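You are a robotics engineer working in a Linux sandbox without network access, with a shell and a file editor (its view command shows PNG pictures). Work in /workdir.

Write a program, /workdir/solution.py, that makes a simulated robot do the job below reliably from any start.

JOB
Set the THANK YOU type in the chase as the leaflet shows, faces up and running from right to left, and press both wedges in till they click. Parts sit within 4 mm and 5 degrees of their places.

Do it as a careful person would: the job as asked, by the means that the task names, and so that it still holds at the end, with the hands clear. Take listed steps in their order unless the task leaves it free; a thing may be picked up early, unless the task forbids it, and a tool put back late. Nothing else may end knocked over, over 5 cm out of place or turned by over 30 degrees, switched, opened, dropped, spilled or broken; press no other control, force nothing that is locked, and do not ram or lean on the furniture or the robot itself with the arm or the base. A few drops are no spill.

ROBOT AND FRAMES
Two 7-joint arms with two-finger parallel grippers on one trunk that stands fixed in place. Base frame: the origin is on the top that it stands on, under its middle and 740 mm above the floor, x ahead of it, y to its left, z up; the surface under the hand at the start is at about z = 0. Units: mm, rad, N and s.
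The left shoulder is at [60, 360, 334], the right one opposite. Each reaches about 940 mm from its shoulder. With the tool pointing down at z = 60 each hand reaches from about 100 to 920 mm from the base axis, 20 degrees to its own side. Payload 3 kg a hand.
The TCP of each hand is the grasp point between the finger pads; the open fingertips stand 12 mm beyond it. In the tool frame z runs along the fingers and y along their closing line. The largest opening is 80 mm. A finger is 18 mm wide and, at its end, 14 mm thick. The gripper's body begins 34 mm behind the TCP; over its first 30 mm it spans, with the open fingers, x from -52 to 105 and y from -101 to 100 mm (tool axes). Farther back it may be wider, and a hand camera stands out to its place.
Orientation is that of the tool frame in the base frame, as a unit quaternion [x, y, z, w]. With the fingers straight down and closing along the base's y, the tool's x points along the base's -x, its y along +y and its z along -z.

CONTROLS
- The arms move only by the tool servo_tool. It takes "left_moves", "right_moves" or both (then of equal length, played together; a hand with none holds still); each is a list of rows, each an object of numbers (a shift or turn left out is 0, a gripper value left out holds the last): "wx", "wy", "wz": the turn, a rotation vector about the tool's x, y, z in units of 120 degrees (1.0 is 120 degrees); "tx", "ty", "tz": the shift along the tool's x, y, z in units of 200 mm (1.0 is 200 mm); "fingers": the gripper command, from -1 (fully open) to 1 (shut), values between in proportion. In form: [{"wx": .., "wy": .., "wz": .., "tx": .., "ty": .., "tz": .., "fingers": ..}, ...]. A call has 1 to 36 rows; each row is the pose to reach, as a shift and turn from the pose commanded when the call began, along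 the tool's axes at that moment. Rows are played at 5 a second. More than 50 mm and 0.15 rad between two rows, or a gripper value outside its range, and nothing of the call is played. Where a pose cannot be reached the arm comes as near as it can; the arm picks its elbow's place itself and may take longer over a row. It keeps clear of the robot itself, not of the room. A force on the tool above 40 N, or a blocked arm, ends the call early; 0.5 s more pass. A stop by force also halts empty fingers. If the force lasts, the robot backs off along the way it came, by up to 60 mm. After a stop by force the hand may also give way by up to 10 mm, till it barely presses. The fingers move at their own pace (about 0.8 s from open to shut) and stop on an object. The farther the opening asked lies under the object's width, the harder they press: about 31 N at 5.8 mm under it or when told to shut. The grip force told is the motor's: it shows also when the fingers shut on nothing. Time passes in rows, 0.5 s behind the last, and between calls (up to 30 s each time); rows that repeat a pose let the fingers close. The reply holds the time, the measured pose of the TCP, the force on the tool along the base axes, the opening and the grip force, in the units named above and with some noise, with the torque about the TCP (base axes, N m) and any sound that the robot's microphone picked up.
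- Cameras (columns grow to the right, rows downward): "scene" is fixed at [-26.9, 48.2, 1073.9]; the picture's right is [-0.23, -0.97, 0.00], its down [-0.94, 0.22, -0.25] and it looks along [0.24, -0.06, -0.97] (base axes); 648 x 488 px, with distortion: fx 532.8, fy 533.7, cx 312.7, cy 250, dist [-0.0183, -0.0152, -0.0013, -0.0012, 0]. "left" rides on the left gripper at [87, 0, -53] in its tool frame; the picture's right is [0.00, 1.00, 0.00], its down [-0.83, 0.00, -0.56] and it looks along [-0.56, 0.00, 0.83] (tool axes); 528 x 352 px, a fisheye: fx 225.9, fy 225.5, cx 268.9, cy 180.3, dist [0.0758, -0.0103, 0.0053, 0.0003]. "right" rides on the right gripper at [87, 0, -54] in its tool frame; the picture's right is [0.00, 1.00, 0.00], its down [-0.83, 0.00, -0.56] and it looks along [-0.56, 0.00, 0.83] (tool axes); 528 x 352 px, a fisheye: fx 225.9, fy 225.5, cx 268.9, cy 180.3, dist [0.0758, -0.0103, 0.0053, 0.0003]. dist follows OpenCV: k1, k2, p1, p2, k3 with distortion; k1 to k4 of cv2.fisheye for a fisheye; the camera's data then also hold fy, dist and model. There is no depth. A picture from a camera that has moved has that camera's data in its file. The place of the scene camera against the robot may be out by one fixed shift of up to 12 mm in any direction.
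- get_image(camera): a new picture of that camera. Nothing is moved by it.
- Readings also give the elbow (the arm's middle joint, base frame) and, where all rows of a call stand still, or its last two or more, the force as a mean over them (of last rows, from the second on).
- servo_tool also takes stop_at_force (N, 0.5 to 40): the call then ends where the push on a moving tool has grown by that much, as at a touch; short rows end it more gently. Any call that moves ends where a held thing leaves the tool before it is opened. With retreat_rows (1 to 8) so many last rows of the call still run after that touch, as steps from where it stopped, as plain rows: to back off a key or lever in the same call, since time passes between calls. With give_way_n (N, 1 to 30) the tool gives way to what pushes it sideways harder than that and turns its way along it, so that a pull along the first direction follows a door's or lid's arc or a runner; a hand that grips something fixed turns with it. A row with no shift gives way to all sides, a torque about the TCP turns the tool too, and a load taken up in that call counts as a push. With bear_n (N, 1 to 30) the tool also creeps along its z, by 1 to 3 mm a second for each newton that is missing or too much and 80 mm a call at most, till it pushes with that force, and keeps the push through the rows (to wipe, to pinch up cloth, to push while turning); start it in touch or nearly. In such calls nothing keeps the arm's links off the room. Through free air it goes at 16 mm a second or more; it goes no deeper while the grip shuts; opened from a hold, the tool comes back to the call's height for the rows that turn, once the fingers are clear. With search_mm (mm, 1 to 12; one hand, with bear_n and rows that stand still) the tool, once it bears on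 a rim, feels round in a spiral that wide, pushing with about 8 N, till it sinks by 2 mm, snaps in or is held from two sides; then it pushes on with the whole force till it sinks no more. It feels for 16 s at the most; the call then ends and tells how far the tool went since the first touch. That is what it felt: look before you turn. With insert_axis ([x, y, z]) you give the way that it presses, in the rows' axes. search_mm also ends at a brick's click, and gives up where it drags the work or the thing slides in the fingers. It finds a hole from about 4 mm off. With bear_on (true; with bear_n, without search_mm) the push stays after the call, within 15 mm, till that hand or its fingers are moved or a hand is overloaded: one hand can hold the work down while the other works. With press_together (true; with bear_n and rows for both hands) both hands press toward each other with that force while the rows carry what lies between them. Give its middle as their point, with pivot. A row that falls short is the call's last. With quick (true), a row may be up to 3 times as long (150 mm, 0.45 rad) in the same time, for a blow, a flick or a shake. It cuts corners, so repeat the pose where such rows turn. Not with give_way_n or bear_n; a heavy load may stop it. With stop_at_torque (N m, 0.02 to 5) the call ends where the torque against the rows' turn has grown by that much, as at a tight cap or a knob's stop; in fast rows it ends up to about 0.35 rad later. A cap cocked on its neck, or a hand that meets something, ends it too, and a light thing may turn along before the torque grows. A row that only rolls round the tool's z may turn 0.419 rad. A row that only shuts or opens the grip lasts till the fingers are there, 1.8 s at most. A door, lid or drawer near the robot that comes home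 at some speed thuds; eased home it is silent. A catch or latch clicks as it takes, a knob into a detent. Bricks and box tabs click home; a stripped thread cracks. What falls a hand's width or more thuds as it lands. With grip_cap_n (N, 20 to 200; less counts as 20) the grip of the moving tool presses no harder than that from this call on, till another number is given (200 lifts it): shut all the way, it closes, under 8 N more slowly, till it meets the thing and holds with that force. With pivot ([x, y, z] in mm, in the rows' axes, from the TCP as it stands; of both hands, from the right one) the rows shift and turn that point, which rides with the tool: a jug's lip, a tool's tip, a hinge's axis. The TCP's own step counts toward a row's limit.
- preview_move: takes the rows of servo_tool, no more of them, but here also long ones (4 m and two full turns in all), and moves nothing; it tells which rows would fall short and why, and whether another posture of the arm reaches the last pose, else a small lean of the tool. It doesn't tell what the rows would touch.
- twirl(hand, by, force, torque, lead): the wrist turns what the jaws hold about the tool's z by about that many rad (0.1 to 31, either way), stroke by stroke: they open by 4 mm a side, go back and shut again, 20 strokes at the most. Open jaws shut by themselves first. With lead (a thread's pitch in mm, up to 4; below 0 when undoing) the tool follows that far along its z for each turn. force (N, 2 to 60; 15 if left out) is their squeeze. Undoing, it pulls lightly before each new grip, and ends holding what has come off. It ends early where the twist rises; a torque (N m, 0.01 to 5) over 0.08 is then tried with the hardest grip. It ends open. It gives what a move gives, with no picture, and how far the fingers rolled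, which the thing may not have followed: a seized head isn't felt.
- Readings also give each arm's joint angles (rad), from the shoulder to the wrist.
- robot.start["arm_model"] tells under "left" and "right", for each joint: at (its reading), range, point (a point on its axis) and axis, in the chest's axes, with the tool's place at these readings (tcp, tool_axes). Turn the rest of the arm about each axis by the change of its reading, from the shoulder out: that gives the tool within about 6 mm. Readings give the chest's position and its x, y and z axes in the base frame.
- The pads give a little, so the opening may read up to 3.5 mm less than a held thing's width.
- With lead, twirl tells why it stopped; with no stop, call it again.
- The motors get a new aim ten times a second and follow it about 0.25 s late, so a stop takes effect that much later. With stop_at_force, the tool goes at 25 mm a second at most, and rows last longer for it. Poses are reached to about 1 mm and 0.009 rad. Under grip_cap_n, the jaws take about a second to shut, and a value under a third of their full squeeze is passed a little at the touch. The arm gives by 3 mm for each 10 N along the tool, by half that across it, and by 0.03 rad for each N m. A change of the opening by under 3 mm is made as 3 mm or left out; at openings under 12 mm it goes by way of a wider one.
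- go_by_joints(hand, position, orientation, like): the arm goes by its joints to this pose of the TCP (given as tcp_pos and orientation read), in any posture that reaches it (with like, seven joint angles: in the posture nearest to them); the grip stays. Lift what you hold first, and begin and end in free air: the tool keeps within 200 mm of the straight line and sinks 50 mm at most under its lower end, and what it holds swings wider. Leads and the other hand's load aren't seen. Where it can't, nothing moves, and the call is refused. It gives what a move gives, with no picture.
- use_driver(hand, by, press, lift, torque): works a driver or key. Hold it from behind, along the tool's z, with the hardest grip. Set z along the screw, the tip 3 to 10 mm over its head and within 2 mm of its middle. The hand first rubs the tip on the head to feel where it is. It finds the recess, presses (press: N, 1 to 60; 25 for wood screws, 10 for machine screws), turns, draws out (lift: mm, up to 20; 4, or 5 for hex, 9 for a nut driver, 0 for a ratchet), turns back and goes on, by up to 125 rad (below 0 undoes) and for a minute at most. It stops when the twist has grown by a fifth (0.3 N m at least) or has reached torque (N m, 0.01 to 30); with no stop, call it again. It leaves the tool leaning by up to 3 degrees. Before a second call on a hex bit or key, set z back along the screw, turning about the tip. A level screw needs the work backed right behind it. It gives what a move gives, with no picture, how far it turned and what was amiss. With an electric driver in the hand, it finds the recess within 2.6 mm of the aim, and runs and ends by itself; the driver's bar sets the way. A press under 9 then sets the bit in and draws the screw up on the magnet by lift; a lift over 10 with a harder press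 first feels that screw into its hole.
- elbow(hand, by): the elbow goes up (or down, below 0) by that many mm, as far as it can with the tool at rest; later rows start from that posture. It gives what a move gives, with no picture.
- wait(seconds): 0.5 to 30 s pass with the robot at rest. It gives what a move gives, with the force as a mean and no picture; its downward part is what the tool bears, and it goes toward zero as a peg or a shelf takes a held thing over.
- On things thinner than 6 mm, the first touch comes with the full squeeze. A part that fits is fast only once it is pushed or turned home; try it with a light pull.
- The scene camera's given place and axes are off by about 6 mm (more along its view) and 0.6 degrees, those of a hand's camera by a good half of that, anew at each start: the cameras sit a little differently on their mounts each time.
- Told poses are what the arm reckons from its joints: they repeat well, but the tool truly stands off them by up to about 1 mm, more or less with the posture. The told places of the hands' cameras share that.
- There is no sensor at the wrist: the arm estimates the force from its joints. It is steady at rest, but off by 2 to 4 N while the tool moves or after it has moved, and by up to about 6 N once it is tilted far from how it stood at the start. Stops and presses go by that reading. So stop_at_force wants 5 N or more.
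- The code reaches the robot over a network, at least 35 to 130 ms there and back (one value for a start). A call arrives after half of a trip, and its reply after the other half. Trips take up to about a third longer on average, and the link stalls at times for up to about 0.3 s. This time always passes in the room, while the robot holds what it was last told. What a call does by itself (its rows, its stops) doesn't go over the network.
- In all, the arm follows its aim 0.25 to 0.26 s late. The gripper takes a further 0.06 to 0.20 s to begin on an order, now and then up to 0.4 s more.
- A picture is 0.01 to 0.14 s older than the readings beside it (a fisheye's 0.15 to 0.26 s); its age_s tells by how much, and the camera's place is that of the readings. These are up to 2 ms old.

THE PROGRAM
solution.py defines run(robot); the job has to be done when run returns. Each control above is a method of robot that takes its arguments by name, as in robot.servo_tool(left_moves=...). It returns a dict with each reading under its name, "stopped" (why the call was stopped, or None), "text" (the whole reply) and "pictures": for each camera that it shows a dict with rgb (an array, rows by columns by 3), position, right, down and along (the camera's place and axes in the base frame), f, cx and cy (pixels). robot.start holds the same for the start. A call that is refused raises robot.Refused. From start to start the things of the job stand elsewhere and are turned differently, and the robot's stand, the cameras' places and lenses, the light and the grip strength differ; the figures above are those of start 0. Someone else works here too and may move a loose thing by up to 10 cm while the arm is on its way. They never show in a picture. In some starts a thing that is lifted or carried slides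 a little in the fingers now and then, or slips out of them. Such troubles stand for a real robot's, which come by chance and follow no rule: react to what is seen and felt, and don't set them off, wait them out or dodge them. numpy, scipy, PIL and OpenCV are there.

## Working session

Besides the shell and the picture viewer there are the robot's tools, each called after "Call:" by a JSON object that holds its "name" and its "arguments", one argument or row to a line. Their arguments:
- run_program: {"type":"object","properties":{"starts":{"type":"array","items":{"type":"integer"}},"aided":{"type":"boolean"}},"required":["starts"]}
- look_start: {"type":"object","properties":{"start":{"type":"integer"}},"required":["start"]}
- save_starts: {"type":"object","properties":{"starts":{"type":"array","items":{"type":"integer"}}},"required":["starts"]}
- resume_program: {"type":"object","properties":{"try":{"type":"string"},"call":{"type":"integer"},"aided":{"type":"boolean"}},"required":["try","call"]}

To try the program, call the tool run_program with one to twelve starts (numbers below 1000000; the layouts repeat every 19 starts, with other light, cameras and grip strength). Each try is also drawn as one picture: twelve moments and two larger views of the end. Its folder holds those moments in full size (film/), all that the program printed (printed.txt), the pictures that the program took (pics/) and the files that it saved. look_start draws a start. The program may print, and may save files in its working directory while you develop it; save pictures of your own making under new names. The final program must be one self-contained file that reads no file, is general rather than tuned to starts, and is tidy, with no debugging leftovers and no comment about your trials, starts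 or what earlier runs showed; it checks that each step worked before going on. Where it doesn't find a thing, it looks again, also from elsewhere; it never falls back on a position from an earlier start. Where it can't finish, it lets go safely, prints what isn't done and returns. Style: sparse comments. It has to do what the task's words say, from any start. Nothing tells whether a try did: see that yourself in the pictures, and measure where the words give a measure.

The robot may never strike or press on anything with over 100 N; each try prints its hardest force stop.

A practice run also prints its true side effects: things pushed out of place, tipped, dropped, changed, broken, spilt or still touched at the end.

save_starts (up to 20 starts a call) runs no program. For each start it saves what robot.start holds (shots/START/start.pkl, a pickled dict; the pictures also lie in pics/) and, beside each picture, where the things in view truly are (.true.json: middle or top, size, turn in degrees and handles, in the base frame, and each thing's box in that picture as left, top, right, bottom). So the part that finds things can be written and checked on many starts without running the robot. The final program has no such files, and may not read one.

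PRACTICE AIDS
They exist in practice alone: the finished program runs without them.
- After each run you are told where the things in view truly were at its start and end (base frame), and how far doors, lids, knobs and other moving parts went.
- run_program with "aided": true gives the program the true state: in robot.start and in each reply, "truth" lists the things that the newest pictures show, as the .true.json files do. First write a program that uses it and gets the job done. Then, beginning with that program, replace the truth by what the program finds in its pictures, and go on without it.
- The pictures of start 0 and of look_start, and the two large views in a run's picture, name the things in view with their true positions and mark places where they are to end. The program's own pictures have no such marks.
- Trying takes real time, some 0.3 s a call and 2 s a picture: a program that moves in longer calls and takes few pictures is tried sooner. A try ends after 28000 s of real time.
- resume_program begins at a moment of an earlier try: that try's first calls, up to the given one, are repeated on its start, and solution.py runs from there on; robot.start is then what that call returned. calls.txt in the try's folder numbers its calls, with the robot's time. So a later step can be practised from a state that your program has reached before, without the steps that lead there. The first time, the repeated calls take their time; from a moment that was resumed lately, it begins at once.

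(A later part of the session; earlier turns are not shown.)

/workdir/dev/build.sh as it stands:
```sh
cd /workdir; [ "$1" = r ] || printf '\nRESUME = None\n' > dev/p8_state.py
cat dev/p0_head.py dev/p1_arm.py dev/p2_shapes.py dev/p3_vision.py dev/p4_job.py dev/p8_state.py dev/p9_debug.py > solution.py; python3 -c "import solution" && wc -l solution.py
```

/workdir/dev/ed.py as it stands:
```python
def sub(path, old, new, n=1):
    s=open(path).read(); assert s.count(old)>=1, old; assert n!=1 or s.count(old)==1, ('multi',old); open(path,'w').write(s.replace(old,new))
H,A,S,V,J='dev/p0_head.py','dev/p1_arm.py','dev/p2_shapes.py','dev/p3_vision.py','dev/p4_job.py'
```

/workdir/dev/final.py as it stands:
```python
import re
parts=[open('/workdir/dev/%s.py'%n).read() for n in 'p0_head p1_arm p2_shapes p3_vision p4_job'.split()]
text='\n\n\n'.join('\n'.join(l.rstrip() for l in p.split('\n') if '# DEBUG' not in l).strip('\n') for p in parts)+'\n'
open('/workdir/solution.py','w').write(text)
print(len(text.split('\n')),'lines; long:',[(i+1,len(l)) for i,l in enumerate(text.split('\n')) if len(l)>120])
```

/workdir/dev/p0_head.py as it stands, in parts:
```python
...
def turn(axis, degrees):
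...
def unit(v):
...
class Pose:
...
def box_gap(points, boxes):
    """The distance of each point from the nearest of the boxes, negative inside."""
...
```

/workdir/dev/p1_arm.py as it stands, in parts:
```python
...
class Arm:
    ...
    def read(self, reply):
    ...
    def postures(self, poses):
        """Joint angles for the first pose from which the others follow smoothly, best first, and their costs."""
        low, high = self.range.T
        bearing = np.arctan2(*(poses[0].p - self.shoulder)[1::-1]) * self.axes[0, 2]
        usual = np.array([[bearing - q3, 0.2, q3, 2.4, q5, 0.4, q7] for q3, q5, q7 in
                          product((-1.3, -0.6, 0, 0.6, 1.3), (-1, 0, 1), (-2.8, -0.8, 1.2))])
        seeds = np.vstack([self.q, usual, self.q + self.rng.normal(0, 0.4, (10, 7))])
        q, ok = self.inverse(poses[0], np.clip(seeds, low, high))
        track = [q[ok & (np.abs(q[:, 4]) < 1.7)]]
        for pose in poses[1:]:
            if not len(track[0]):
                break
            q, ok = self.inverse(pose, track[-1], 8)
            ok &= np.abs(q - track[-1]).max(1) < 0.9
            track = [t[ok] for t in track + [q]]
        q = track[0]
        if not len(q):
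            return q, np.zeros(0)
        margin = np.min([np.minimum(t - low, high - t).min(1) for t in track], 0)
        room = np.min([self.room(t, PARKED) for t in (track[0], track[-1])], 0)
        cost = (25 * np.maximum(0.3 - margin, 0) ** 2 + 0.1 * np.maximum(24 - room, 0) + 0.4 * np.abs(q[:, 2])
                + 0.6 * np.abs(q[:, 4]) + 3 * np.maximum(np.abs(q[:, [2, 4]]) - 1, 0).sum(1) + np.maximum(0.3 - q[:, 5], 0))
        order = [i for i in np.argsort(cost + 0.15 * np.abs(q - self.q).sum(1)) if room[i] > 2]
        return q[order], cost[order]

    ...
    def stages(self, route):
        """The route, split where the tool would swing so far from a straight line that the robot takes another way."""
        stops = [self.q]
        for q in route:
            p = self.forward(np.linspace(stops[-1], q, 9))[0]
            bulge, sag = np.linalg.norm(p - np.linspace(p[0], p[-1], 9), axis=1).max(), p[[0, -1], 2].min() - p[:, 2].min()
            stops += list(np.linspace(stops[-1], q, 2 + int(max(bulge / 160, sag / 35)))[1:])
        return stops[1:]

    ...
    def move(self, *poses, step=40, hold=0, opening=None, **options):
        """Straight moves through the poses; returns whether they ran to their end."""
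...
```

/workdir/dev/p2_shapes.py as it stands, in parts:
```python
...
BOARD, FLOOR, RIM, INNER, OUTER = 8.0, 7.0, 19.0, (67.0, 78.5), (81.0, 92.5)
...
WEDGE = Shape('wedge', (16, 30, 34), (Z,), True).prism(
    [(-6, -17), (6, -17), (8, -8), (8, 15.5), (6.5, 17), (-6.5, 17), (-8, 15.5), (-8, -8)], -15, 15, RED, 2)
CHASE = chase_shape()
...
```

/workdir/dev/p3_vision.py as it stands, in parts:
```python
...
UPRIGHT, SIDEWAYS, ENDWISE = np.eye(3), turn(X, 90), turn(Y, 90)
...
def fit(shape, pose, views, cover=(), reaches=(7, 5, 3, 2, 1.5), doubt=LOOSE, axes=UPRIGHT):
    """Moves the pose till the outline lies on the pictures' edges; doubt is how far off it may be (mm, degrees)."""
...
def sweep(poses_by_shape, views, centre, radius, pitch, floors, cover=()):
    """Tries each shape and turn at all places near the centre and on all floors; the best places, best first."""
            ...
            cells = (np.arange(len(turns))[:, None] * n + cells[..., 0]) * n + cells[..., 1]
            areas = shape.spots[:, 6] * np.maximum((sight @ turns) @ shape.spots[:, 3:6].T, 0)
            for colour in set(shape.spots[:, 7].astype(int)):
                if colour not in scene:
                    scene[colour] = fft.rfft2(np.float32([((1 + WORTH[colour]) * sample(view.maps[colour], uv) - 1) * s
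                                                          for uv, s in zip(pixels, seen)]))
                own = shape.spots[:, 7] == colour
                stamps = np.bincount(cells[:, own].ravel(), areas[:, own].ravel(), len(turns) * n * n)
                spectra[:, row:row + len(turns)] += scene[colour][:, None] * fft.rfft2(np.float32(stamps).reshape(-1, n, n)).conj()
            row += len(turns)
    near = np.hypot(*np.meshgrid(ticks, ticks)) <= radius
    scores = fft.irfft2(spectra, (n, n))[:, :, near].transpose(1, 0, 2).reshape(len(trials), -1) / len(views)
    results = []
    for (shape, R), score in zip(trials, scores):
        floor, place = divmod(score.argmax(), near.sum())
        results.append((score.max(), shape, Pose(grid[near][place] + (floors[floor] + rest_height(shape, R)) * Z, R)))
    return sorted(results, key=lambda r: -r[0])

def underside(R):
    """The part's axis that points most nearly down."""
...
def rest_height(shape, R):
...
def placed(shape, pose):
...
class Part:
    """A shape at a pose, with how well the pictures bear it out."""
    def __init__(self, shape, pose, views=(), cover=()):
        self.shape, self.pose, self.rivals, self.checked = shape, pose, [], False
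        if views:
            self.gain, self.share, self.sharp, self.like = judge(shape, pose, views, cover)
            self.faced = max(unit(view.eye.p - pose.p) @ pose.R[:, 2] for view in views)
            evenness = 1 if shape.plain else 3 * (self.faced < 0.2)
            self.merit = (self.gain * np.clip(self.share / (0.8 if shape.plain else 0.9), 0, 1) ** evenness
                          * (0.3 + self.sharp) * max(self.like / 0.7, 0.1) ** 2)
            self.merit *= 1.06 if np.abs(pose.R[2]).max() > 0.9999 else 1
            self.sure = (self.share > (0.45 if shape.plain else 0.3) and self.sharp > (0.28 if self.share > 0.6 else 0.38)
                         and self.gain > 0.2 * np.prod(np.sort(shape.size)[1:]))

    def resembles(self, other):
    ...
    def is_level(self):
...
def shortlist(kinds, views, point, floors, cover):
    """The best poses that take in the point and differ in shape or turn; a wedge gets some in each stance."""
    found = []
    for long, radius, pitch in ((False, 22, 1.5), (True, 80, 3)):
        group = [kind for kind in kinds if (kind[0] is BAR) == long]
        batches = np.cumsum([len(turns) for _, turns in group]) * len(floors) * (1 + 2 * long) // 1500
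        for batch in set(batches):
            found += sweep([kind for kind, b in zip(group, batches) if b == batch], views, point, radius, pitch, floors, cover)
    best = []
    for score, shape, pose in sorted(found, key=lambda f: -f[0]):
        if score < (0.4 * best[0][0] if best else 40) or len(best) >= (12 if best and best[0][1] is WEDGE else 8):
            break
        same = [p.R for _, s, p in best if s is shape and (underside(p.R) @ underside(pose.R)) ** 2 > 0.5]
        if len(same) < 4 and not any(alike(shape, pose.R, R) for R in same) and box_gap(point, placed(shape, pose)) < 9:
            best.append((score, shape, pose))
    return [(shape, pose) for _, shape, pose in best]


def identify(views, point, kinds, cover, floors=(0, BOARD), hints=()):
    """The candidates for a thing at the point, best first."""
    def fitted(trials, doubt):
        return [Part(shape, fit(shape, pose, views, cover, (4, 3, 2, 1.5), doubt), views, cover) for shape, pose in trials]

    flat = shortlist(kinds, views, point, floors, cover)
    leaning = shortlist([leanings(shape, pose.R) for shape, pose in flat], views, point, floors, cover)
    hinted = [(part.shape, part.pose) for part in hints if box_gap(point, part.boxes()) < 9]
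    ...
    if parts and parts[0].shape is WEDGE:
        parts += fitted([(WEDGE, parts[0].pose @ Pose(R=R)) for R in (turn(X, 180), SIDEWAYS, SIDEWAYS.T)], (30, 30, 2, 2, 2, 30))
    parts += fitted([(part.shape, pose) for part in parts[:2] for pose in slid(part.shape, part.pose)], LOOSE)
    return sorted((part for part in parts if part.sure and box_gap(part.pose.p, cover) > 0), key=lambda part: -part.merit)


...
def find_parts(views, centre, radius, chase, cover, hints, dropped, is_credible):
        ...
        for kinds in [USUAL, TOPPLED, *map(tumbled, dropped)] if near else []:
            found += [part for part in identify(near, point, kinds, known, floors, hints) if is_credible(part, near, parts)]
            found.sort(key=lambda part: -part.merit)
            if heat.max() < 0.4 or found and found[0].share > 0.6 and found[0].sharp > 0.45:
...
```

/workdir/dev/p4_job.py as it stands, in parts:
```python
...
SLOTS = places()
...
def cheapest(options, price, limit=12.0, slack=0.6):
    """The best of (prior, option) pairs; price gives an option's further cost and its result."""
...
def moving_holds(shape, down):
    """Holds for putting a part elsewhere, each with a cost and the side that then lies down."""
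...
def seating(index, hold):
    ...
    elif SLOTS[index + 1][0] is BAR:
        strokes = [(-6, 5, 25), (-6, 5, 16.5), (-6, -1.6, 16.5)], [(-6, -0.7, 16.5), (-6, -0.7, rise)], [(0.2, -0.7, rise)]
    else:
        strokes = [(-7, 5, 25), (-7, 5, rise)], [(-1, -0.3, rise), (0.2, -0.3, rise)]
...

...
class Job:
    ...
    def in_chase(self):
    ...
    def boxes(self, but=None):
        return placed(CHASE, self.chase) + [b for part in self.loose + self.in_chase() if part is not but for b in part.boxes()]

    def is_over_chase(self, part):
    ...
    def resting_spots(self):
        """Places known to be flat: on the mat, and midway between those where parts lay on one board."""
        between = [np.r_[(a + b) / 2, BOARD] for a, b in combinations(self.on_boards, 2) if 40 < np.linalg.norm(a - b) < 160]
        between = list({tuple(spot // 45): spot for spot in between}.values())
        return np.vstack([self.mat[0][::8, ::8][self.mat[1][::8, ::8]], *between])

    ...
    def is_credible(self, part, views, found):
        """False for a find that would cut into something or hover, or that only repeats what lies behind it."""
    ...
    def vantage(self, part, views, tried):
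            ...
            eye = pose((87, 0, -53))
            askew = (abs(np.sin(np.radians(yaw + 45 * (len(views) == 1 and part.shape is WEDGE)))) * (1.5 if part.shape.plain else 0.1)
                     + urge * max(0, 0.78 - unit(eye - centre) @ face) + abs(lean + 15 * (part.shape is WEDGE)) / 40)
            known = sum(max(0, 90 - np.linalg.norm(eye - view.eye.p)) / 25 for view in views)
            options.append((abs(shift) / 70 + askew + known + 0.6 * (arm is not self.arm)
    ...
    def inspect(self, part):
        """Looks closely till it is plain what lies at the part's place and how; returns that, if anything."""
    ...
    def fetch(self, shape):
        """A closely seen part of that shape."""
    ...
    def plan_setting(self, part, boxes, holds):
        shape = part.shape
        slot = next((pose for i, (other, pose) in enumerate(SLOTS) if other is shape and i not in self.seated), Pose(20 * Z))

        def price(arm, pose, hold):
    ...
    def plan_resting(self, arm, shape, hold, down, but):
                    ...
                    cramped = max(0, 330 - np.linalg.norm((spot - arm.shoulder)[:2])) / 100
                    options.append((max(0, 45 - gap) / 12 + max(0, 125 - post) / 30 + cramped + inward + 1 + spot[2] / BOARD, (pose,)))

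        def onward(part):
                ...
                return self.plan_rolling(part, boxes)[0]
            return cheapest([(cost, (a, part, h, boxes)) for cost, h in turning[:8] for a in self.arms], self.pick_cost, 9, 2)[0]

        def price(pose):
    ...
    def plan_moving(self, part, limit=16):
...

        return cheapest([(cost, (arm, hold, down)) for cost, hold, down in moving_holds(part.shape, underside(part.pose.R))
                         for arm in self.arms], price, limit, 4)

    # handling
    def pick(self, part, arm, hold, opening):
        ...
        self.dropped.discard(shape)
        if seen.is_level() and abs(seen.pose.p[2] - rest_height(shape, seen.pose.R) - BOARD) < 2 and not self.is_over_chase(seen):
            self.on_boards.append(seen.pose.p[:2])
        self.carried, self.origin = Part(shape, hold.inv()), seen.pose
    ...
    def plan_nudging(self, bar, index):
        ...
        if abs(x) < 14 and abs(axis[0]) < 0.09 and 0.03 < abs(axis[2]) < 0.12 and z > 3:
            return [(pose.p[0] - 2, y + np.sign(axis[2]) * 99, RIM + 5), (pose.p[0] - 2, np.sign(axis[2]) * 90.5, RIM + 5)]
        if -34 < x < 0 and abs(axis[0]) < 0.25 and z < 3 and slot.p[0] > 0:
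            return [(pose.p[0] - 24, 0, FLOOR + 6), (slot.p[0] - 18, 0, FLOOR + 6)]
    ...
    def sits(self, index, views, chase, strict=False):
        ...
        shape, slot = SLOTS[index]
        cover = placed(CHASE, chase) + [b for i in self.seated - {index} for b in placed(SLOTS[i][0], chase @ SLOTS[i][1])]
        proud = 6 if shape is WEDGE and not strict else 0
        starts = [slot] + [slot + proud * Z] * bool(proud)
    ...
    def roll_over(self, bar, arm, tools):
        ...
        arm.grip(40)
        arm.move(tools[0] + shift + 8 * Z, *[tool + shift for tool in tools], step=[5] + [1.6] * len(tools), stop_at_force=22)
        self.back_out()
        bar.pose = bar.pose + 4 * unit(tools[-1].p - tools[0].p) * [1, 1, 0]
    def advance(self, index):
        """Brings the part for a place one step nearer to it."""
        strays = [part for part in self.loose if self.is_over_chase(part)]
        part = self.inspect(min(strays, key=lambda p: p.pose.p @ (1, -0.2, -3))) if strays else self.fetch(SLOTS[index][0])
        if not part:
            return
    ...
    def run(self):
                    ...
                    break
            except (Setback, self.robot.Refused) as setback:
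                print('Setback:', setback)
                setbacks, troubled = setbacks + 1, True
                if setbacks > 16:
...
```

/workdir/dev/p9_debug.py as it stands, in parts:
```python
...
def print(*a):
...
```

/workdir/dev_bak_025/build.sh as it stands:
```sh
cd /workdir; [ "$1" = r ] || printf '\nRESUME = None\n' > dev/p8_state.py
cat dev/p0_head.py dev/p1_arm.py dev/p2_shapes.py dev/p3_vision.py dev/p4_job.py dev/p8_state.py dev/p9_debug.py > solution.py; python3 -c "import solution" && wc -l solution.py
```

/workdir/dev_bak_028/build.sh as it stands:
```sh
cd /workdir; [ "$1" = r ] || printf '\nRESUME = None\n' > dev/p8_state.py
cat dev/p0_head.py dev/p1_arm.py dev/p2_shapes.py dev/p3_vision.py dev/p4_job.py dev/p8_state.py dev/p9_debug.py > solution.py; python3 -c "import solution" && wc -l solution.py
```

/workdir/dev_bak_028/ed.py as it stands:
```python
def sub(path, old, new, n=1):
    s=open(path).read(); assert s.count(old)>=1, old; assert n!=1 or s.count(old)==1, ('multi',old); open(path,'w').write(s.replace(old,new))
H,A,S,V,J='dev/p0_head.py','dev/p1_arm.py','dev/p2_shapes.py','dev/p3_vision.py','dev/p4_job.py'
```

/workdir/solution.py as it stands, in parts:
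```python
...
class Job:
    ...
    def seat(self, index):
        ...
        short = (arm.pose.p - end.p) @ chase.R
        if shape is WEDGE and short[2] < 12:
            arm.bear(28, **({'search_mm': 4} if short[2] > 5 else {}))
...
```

```bash
cd /workdir; rm -rf dev_bak_035; cp -r dev dev_bak_035; cat > /tmp/e.py <<'E'
exec(open('dev/ed.py').read())
sub(A,"""                + 0.6 * np.abs(q[:, 4]) + 3 * np.maximum(np.abs(q[:, [2, 4]]) - 1, 0).sum(1) + np.maximum(0.3 - q[:, 5], 0))
""","""                + 0.6 * np.abs(q[:, 4]) + 3 * np.maximum(np.abs(q[:, [2, 4]]) - 1, 0).sum(1)
                + np.maximum(0.3 - q[:, 5], 0))
""")
sub(A,"""            bulge, sag = np.linalg.norm(p - np.linspace(p[0], p[-1], 9), axis=1).max(), p[[0, -1], 2].min() - p[:, 2].min()
""","""            bulge = np.linalg.norm(p - np.linspace(p[0], p[-1], 9), axis=1).max()
            sag = p[[0, -1], 2].min() - p[:, 2].min()
""")
sub(V,"""                spectra[:, row:row + len(turns)] += scene[colour][:, None] * fft.rfft2(np.float32(stamps).reshape(-1, n, n)).conj()
""","""                stamps = fft.rfft2(np.float32(stamps).reshape(-1, n, n))
                spectra[:, row:row + len(turns)] += scene[colour][:, None] * stamps.conj()
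""")
sub(V,"""            self.sure = (self.share > (0.45 if shape.plain else 0.3) and self.sharp > (0.28 if self.share > 0.6 else 0.38)
""","""            self.sure = (self.share > (0.45 if shape.plain else 0.3)
                         and self.sharp > (0.28 if self.share > 0.6 else 0.38)
""")
sub(V,"""            found += sweep([kind for kind, b in zip(group, batches) if b == batch], views, point, radius, pitch, floors, cover)
""","""            some = [kind for kind, b in zip(group, batches) if b == batch]
            found += sweep(some, views, point, radius, pitch, floors, cover)
""")
sub(V,"""        return [Part(shape, fit(shape, pose, views, cover, (4, 3, 2, 1.5), doubt), views, cover) for shape, pose in trials]
""","""        return [Part(shape, fit(shape, pose, views, cover, (4, 3, 2, 1.5), doubt), views, cover)
                for shape, pose in trials]
""")
sub(V,"""        parts += fitted([(WEDGE, parts[0].pose @ Pose(R=R)) for R in (turn(X, 180), SIDEWAYS, SIDEWAYS.T)], (30, 30, 2, 2, 2, 30))
""","""        flips = [(WEDGE, parts[0].pose @ Pose(R=R)) for R in (turn(X, 180), SIDEWAYS, SIDEWAYS.T)]
        parts += fitted(flips, (30, 30, 2, 2, 2, 30))
""")
sub(V,"""    return sorted((part for part in parts if part.sure and box_gap(part.pose.p, cover) > 0), key=lambda part: -part.merit)
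""","""    parts = [part for part in parts if part.sure and box_gap(part.pose.p, cover) > 0]
    return sorted(parts, key=lambda part: -part.merit)
""")
sub(V,"""            found += [part for part in identify(near, point, kinds, known, floors, hints) if is_credible(part, near, parts)]
""","""            candidates = identify(near, point, kinds, known, floors, hints)
            found += [part for part in candidates if is_credible(part, near, parts)]
""")
sub(J,"""        strokes = [(-6, 5, 25), (-6, 5, 16.5), (-6, -1.6, 16.5)], [(-6, -0.7, 16.5), (-6, -0.7, rise)], [(0.2, -0.7, rise)]
""","""        strokes = ([(-6, 5, 25), (-6, 5, 16.5), (-6, -1.6, 16.5)], [(-6, -0.7, 16.5), (-6, -0.7, rise)],
                   [(0.2, -0.7, rise)])
""")
sub(J,"""        return placed(CHASE, self.chase) + [b for part in self.loose + self.in_chase() if part is not but for b in part.boxes()]
""","""        parts = [part for part in self.loose + self.in_chase() if part is not but]
        return placed(CHASE, self.chase) + [b for part in parts for b in part.boxes()]
""")
sub(J,"""        between = [np.r_[(a + b) / 2, BOARD] for a, b in combinations(self.on_boards, 2) if 40 < np.linalg.norm(a - b) < 160]
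""","""        between = [np.r_[(a + b) / 2, BOARD] for a, b in combinations(self.on_boards, 2)
                   if 40 < np.linalg.norm(a - b) < 160]
""")
sub(J,"""            askew = (abs(np.sin(np.radians(yaw + 45 * (len(views) == 1 and part.shape is WEDGE)))) * (1.5 if part.shape.plain else 0.1)
                     + urge * max(0, 0.78 - unit(eye - centre) @ face) + abs(lean + 15 * (part.shape is WEDGE)) / 40)
""","""            slant = abs(np.sin(np.radians(yaw + 45 * (len(views) == 1 and part.shape is WEDGE))))
            askew = (slant * (1.5 if part.shape.plain else 0.1) + urge * max(0, 0.78 - unit(eye - centre) @ face)
                     + abs(lean + 15 * (part.shape is WEDGE)) / 40)
""")
sub(J,"""        slot = next((pose for i, (other, pose) in enumerate(SLOTS) if other is shape and i not in self.seated), Pose(20 * Z))
""","""        free = (pose for i, (other, pose) in enumerate(SLOTS) if other is shape and i not in self.seated)
        slot = next(free, Pose(20 * Z))
""")
sub(J,"""                    options.append((max(0, 45 - gap) / 12 + max(0, 125 - post) / 30 + cramped + inward + 1 + spot[2] / BOARD, (pose,)))
""","""                    crowded = max(0, 45 - gap) / 12 + max(0, 125 - post) / 30
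                    options.append((crowded + cramped + inward + 1 + spot[2] / BOARD, (pose,)))
""")
sub(J,"""            return cheapest([(cost, (a, part, h, boxes)) for cost, h in turning[:8] for a in self.arms], self.pick_cost, 9, 2)[0]
""","""            picks = [(cost, (a, part, h, boxes)) for cost, h in turning[:8] for a in self.arms]
            return cheapest(picks, self.pick_cost, 9, 2)[0]
""")
sub(J,"""        return cheapest([(cost, (arm, hold, down)) for cost, hold, down in moving_holds(part.shape, underside(part.pose.R))
                         for arm in self.arms], price, limit, 4)
""","""        holds = moving_holds(part.shape, underside(part.pose.R))
        return cheapest([(cost, (arm, hold, down)) for cost, hold, down in holds for arm in self.arms], price, limit, 4)
""")
sub(J,"""        if seen.is_level() and abs(seen.pose.p[2] - rest_height(shape, seen.pose.R) - BOARD) < 2 and not self.is_over_chase(seen):
""","""        floor = seen.pose.p[2] - rest_height(shape, seen.pose.R)
        if seen.is_level() and abs(floor - BOARD) < 2 and not self.is_over_chase(seen):
""")
sub(J,"""            return [(pose.p[0] - 2, y + np.sign(axis[2]) * 99, RIM + 5), (pose.p[0] - 2, np.sign(axis[2]) * 90.5, RIM + 5)]
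""","""            side = np.sign(axis[2])
            return [(pose.p[0] - 2, y + side * 99, RIM + 5), (pose.p[0] - 2, side * 90.5, RIM + 5)]
""")
sub(J,"""        cover = placed(CHASE, chase) + [b for i in self.seated - {index} for b in placed(SLOTS[i][0], chase @ SLOTS[i][1])]
""","""        others = [SLOTS[i] for i in self.seated - {index}]
        cover = placed(CHASE, chase) + [b for other, pose in others for b in placed(other, chase @ pose)]
""")
sub(J,"""        arm.move(tools[0] + shift + 8 * Z, *[tool + shift for tool in tools], step=[5] + [1.6] * len(tools), stop_at_force=22)
""","""        arm.move(*[tool + shift for tool in [tools[0] + 8 * Z, *tools]], step=[5] + [1.6] * len(tools), stop_at_force=22)
""".replace("        arm.move(*[tool + shift for tool in [tools[0] + 8 * Z, *tools]], step=[5] + [1.6] * len(tools), stop_at_force=22)\n","""        path = [tool + shift for tool in [tools[0] + 8 * Z, *tools]]
        arm.move(*path, step=[5] + [1.6] * len(tools), stop_at_force=22)
"""))
sub(J,"""        strays = [part for part in self.loose if self.is_over_chase(part)]
        part = self.inspect(min(strays, key=lambda p: p.pose.p @ (1, -0.2, -3))) if strays else self.fetch(SLOTS[index][0])
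""","""        strays = sorted(filter(self.is_over_chase, self.loose), key=lambda part: part.pose.p @ (1, -0.2, -3))
        part = self.inspect(strays[0]) if strays else self.fetch(SLOTS[index][0])
""")
sub(J,"""            except (Setback, self.robot.Refused) as setback:
                print('Setback:', setback)
""","""            except Exception as setback:
                print('Setback:', setback)
                if not isinstance(setback, (Setback, self.robot.Refused)): print(__import__('traceback').format_exc()[-900:])  # DEBUG
""")
E
python3 /tmp/e.py; python3 dev/final.py; sh dev/build.sh; grep -v "chase \[" runs/033_start39/trace.txt | tail -42 | cut -c1-170
```

```text
1725 lines; long: []
1798 solution.py
[106]     seen wedge [329.3 128.3  25. ] yaw 44 tilt 0 0.95 0.85 rival 0.83 2 | true locking wedge [-0.7  0.3 -0. ] yaw -135 tilt 0
[106]     wedge set 1.1 
[107]       pre-grasp [ 0.9 -0.5  0.5] 0.99 0.91
[108]       in hand [-0.1  0.2  0.7 -0.  -0.8  0. ] 0.99 0.85
[108]       seat [-0.1  0.1  0.2] None [-0.8  0.  -1.8]
[108]       heard snap
[108]       pressed [ 0.2 -0.4 -5.7] None [-6.1 11.8 28.3]
[109]       sits wedge [-1.3 -0.9  1.  -0.7  0.2 -1.2] 0.92 0.75 0.70
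[111]     seen wedge [ 255.6 -338.7   14.7] yaw 42 tilt 89 0.93 0.86 rival 0.82 2 | true locking wedge [-0.4  0.3 -1.3] yaw -136 tilt 90
[111]     wedge set 14.0 move
[112]       pre-grasp [0.7 0.2 0.2] 0.85 0.83
[113]       in hand [-0.7 -0.3  1.8 -0.  -0.1 -0. ] 0.98 0.95
[113]       put down [-0.3  0.2 -0.1] None
[115]     seen wedge [ 212.5 -228.3    7.7] yaw 0 tilt 88 0.77 0.70 rival 0.88 2 | true locking wedge [ 0.5  0.7 -0.3] yaw 180 tilt 90
[115]     wedge set 14.0 move
[116]       pre-grasp [-0.5  0.  -0. ] 0.97 0.98
[117]       in hand [-0.5 -0.1  0.6  0.1 -0.3 -0. ] 1.00 0.94
[117]       put down [-0.2 -0.3 -0.2] None
[119]     seen wedge [475.8 287.7  25. ] yaw -46 tilt 0 0.98 0.88 rival 0.82 2 | true locking wedge [-1.2  0.7 -0. ] yaw 135 tilt 0
[119]     wedge set 0.6 
[120]       pre-grasp [ 1.1 -0.7  0.6] 0.99 0.91
[121]       in hand [-0.1  0.3  0.1 -0.  -0.6  0. ] 0.97 0.80
[121]       seat [-0.4  0.3  0.7] None [-1.4  0.5 -0.9]
[121]       heard snap
[121]       pressed [-0.5 -0.1 -4.8] None [-8.7  8.8 28. ]
[122]       sits wedge [-0.9 -0.   0.7 -0.1  0.2  0.4] 0.93 0.71 0.70
[126]       sits T [ 0.1 -0.4  0.1 -1.5 -0.4 -0. ] 0.81 0.59 0.85
[126]       sits H [ 0.2 -0.1  0.5 -0.7 -1.  -0.4] 0.77 0.55 0.82
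[126]       sits A [0.1 0.2 0.5 0.5 0.1 0.2] 0.83 0.62 0.87
[126]       sits N [ 0.1  0.2  0.5 -0.9  0.2 -0.1] 0.76 0.63 0.84
[126]       sits K [ 0.1  0.3  0.5 -0.4  0.3  0.1] 0.74 0.63 0.81
[126]       sits bar [ 0.  -0.9 -1.2  0.   0.8 -0.1] 0.99 0.71 0.70
[126]       sits heart [-0.  -0.2  0.4 -0.4 -0.2  0.1] 0.80 0.62 0.70
[126]       sits Y [-0.1  0.   0.3 -1.2 -0.  -0.3] 0.88 0.49 0.90
[126]       sits O [-0.   0.2  0.5 -0.5 -0.4 -0.1] 0.82 0.60 0.89
[126]       sits U [ 0.   0.3  0.6 -0.4 -0.6 -0.2] 0.77 0.57 0.87
[126]       sits flower [-0.1  1.4  0.4  0.   0.2  0.2] 0.82 0.66 0.70
[126]       sits bar [-0.2 -0.8 -0.4  0.4 -1.  -0.3] 1.00 0.72 0.70
[126]       sits wedge [-0.6 -0.1  0.1  0.4 -0.6 -0.2] 0.91 0.74 0.70
[126]       sits wedge [-0.3 -0.3  0.4 -0.9 -0.5  1.3] 0.90 0.70 0.70
[126]   audit [0, 1, 2, 3, 4, 5, 6, 7, 8, 9, 10, 11, 12, 13] 
[126] end: seated 14 clicked 2 time 918 cpu 118
```

```bash
cd /workdir; python3 dev/resume.py 033_start39 104; sh dev/build.sh r; sed -i 's/if shape is WEDGE and short\[2\] < 12:/if False:/' solution.py; grep -n "if False" solution.py; grep -v "chase \[" runs/033_start39/trace.txt | grep -E "^\[10[2-5]\]" | cut -c1-150
```

```text
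runs/033_start39 ['383', '706.2', 's', 'get_image'] [0, 1, 2, 3, 4, 5, 6, 7, 8, 9, 10, 11]
1798 solution.py
1511:        if False:
[102]     seen wedge [ 181.2 -165.7    8. ] yaw 0 tilt 89 0.95 0.93 rival 0.93 2 | true locking wedge [ 0.2  0.3 -0. ] yaw -180 tilt 90
[102]     wedge set 14.0 move
[103]       pre-grasp [-0.4 -0.3 -0.3] 0.68 0.40
[104]       in hand [-0.3 -0.1  0.2  0.   0.2 -0. ] 1.00 0.62
[104]       put down [ 0.4 -0.5 -1. ] None
```

```bash
cd /workdir; python3 dev/resume.py 033_start39 105; sh dev/build.sh r; sed -i 's/if shape is WEDGE and short\[2\] < 12:/if False:/' solution.py; grep -n "if False" solution.py
```

```text
runs/033_start39 ['392', '720.6', 's', 'get_image'] [0, 1, 2, 3, 4, 5, 6, 7, 8, 9, 10, 11]
1798 solution.py
1511:        if False:
```

Call:
{"name": "resume_program", "arguments": {
  "try": "033_start39",
  "call": 392,
  "aided": true
}}

```text
start 39: the program ran to its end; ended at 1003 s after 140 calls; force stops 0; side effects: none; picture: runs/036_start39/film.png
truly, at the start (base frame, mm): letter t block middle [479.0, 331.0, 20.0], turned -76.0 degrees; letter h block middle [462.0, 84.0, 20.0], turned -11.0 degrees; letter a block middle [425.0, 357.0, 16.0], turned 80.0 degrees; letter n block middle [434.0, 177.0, 20.0], turned -91.0 degrees; letter k block middle [265.0, 398.0, 12.0], turned -47.0 degrees; spacer bar middle [410.0, -320.0, 16.0], turned -90.0 degrees; heart ornament middle [358.0, 178.0, 20.0], turned -91.0 degrees; letter y block middle [473.0, 243.0, 20.0], turned 28.0 degrees; letter o block middle [300.0, 79.0, 20.0], turned 91.0 degrees; letter u block middle [196.0, 262.0, 12.0], turned 38.0 degrees; flower ornament middle [165.0, 146.0, 12.0], turned 96.0 degrees; spacer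 bar middle [371.0, -294.0, 16.0], turned -90.0 degrees; locking wedge middle [322.0, -243.0, 16.0], turned -171.0 degrees; locking wedge middle [256.0, -339.0, 16.0], turned -136.0 degrees; type leaflet middle [601.0, -85.0, 133.0], turned -92.0 degrees; type board middle [359.0, 210.0, 4.0], turned -91.0 degrees
truly, at the end (base frame, mm): letter t block middle [387.0, -135.0, 19.0], turned -90.0 degrees; letter h block middle [387.0, -104.0, 19.0], turned -90.0 degrees; letter a block middle [387.0, -71.0, 19.0], turned -90.0 degrees; letter n block middle [387.0, -40.0, 19.0], turned -90.0 degrees; letter k block middle [387.0, -9.0, 19.0], turned -90.0 degrees; spacer bar middle [300.0, -70.0, 15.0], turned -90.0 degrees; heart ornament middle [329.0, -130.0, 19.0], turned -90.0 degrees; letter y block middle [329.0, -96.0, 19.0], turned -90.0 degrees; letter o block middle [329.0, -69.0, 19.0], turned 90.0 degrees; letter u block middle [329.0, -42.0, 19.0], turned -90.0 degrees; flower ornament middle [329.0, -10.0, 19.0], turned -90.0 degrees; spacer bar middle [358.0, -70.0, 15.0], turned -90.0 degrees; locking wedge middle [282.0, -112.0, 24.0], turned 91.0 degrees; locking wedge middle [282.0, -28.0, 24.0], turned 89.0 degrees
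[38] end: seated 14 clicked 2 time 1003 cpu 54
```

```bash
cd /workdir; grep -v "chase \[" runs/036_start39/trace.txt | grep -vE "sits [A-Zhfb]" | tail -40 | cut -c1-170
```

```text
[14]   survey [0, 1, 2, 3, 4, 5, 6, 7, 8, 9, 10, 11] wedge(255,-338) wedge(330,128)
[14] other posture [ 0.3  0.   0.4  2.8  0.6  0.4 -2.3] [ 0.6  0.   0.   2.8  0.6  0.4 -2.3]
[16]     seen wedge [329.7 128.   24.5] yaw 44 tilt 0 0.97 0.85 rival 0.83 2 | true locking wedge [-0.3 -0.  -0.5] yaw -135 tilt 0
[16]     wedge set 0.4 
[17]       pre-grasp [ 0.2 -0.1  1.5] 0.99 0.95
[18]       in hand [ 0.   0.2 -0.5 -0.   0.2  0.1] 0.98 0.83
[18]       seat [ 0.  -0.2 -0. ] None [-1.1 -0.1  0.5]
[19]       sits wedge [-1.1 -0.5  1.7 -0.   0.1  0.4] 0.98 0.75 0.70
[20]       heard snap
[20]       bear [ 282.2 -111.1   53. ] [-6.5  9.3 29.5]
[20]       eased [ 282.2 -111.1   53. ] [-2.5  1.4  8.8]
[22]     seen wedge [ 255.7 -338.7   14.7] yaw 42 tilt 89 0.92 0.86 rival 0.86 2 | true locking wedge [-0.3  0.3 -1.3] yaw -136 tilt 90
[22]     wedge set 14.0 move
[23]       pre-grasp [0.9 0.3 0.2] 0.90 0.88
[24]       in hand [-0.7  0.   4.9 -0.1 -0.3  0.1] 0.99 0.94
[24]       put down [-0.1  0.1  0.4] None
[26]     seen wedge [ 212.6 -229.1    7.6] yaw 0 tilt 89 0.76 0.72 rival 0.93 2 | true locking wedge [ 0.6 -0.1 -0.4] yaw 180 tilt 90
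[26]     wedge set 14.0 move
[27]       pre-grasp [-0.2 -0.3 -0.6] 0.69 0.41
[28]       in hand [ 0.   0.1 -0.8  0.1 -0.3 -0.1] 0.93 0.83
[28]       put down [ 0.2 -0.6  0.1] None
[30]     seen wedge [ 147.3 -166.2   16.8] yaw 135 tilt 0 0.92 0.81 rival 0.82 2 | true locking wedge [ 0.3 -0.2 -0.2] yaw -44 tilt 0
[30]     wedge set 0.6 
[31]       pre-grasp [0.2 0.3 0. ] 0.99 0.98
[32]       in hand [-0.   0.5 -0.4 -0.1 -0.7  0. ] 0.97 0.86
[32]       seat [ 0.   0.1 -0.3] None [-0.3 -0.2 -0.3]
[33]       sits wedge [-0.9 -0.3  2.4  0.5  0.1  0.4] 0.96 0.73 0.70
[34]       heard snap
[34]       bear [282.4 -27.8  53.2] [-5.7  8.  29.8]
[34]       eased [282.4 -27.8  53.2] [-1.5 -0.6 10.1]
[38]       sits wedge [-0.7 -0.5  0.6 -1.1  0.5  1.2] 0.91 0.65 0.70
[38]       sits wedge [-0.6  0.2  0.3  0.5  0.3 -0.2] 0.88 0.74 0.70
[38]   audit [0, 1, 2, 3, 4, 5, 6, 7, 8, 9, 10, 11, 12, 13] 
[38] end: seated 14 clicked 2 time 1003 cpu 54
```

View /workdir/runs/036_start39/film.png

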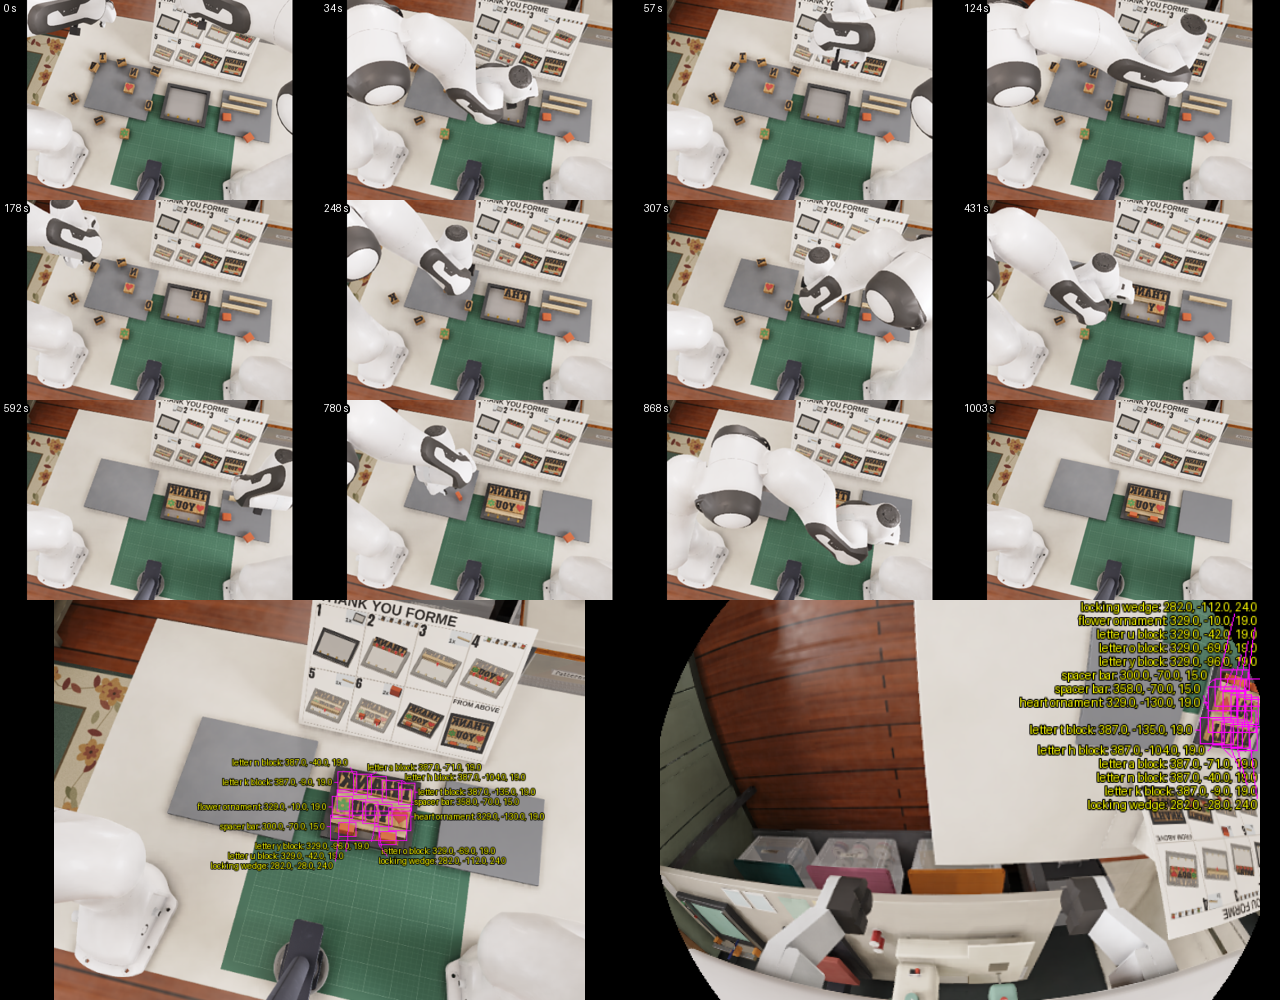

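```bash
cd /workdir; sh dev/build.sh; grep -c "if False" solution.py; grep -n "^RESUME" solution.py; df -h . | tail -1
```

```text
1798 solution.py
0
1753:RESUME = None
/dev/vda        252G  8.6G   73G  11% /
```

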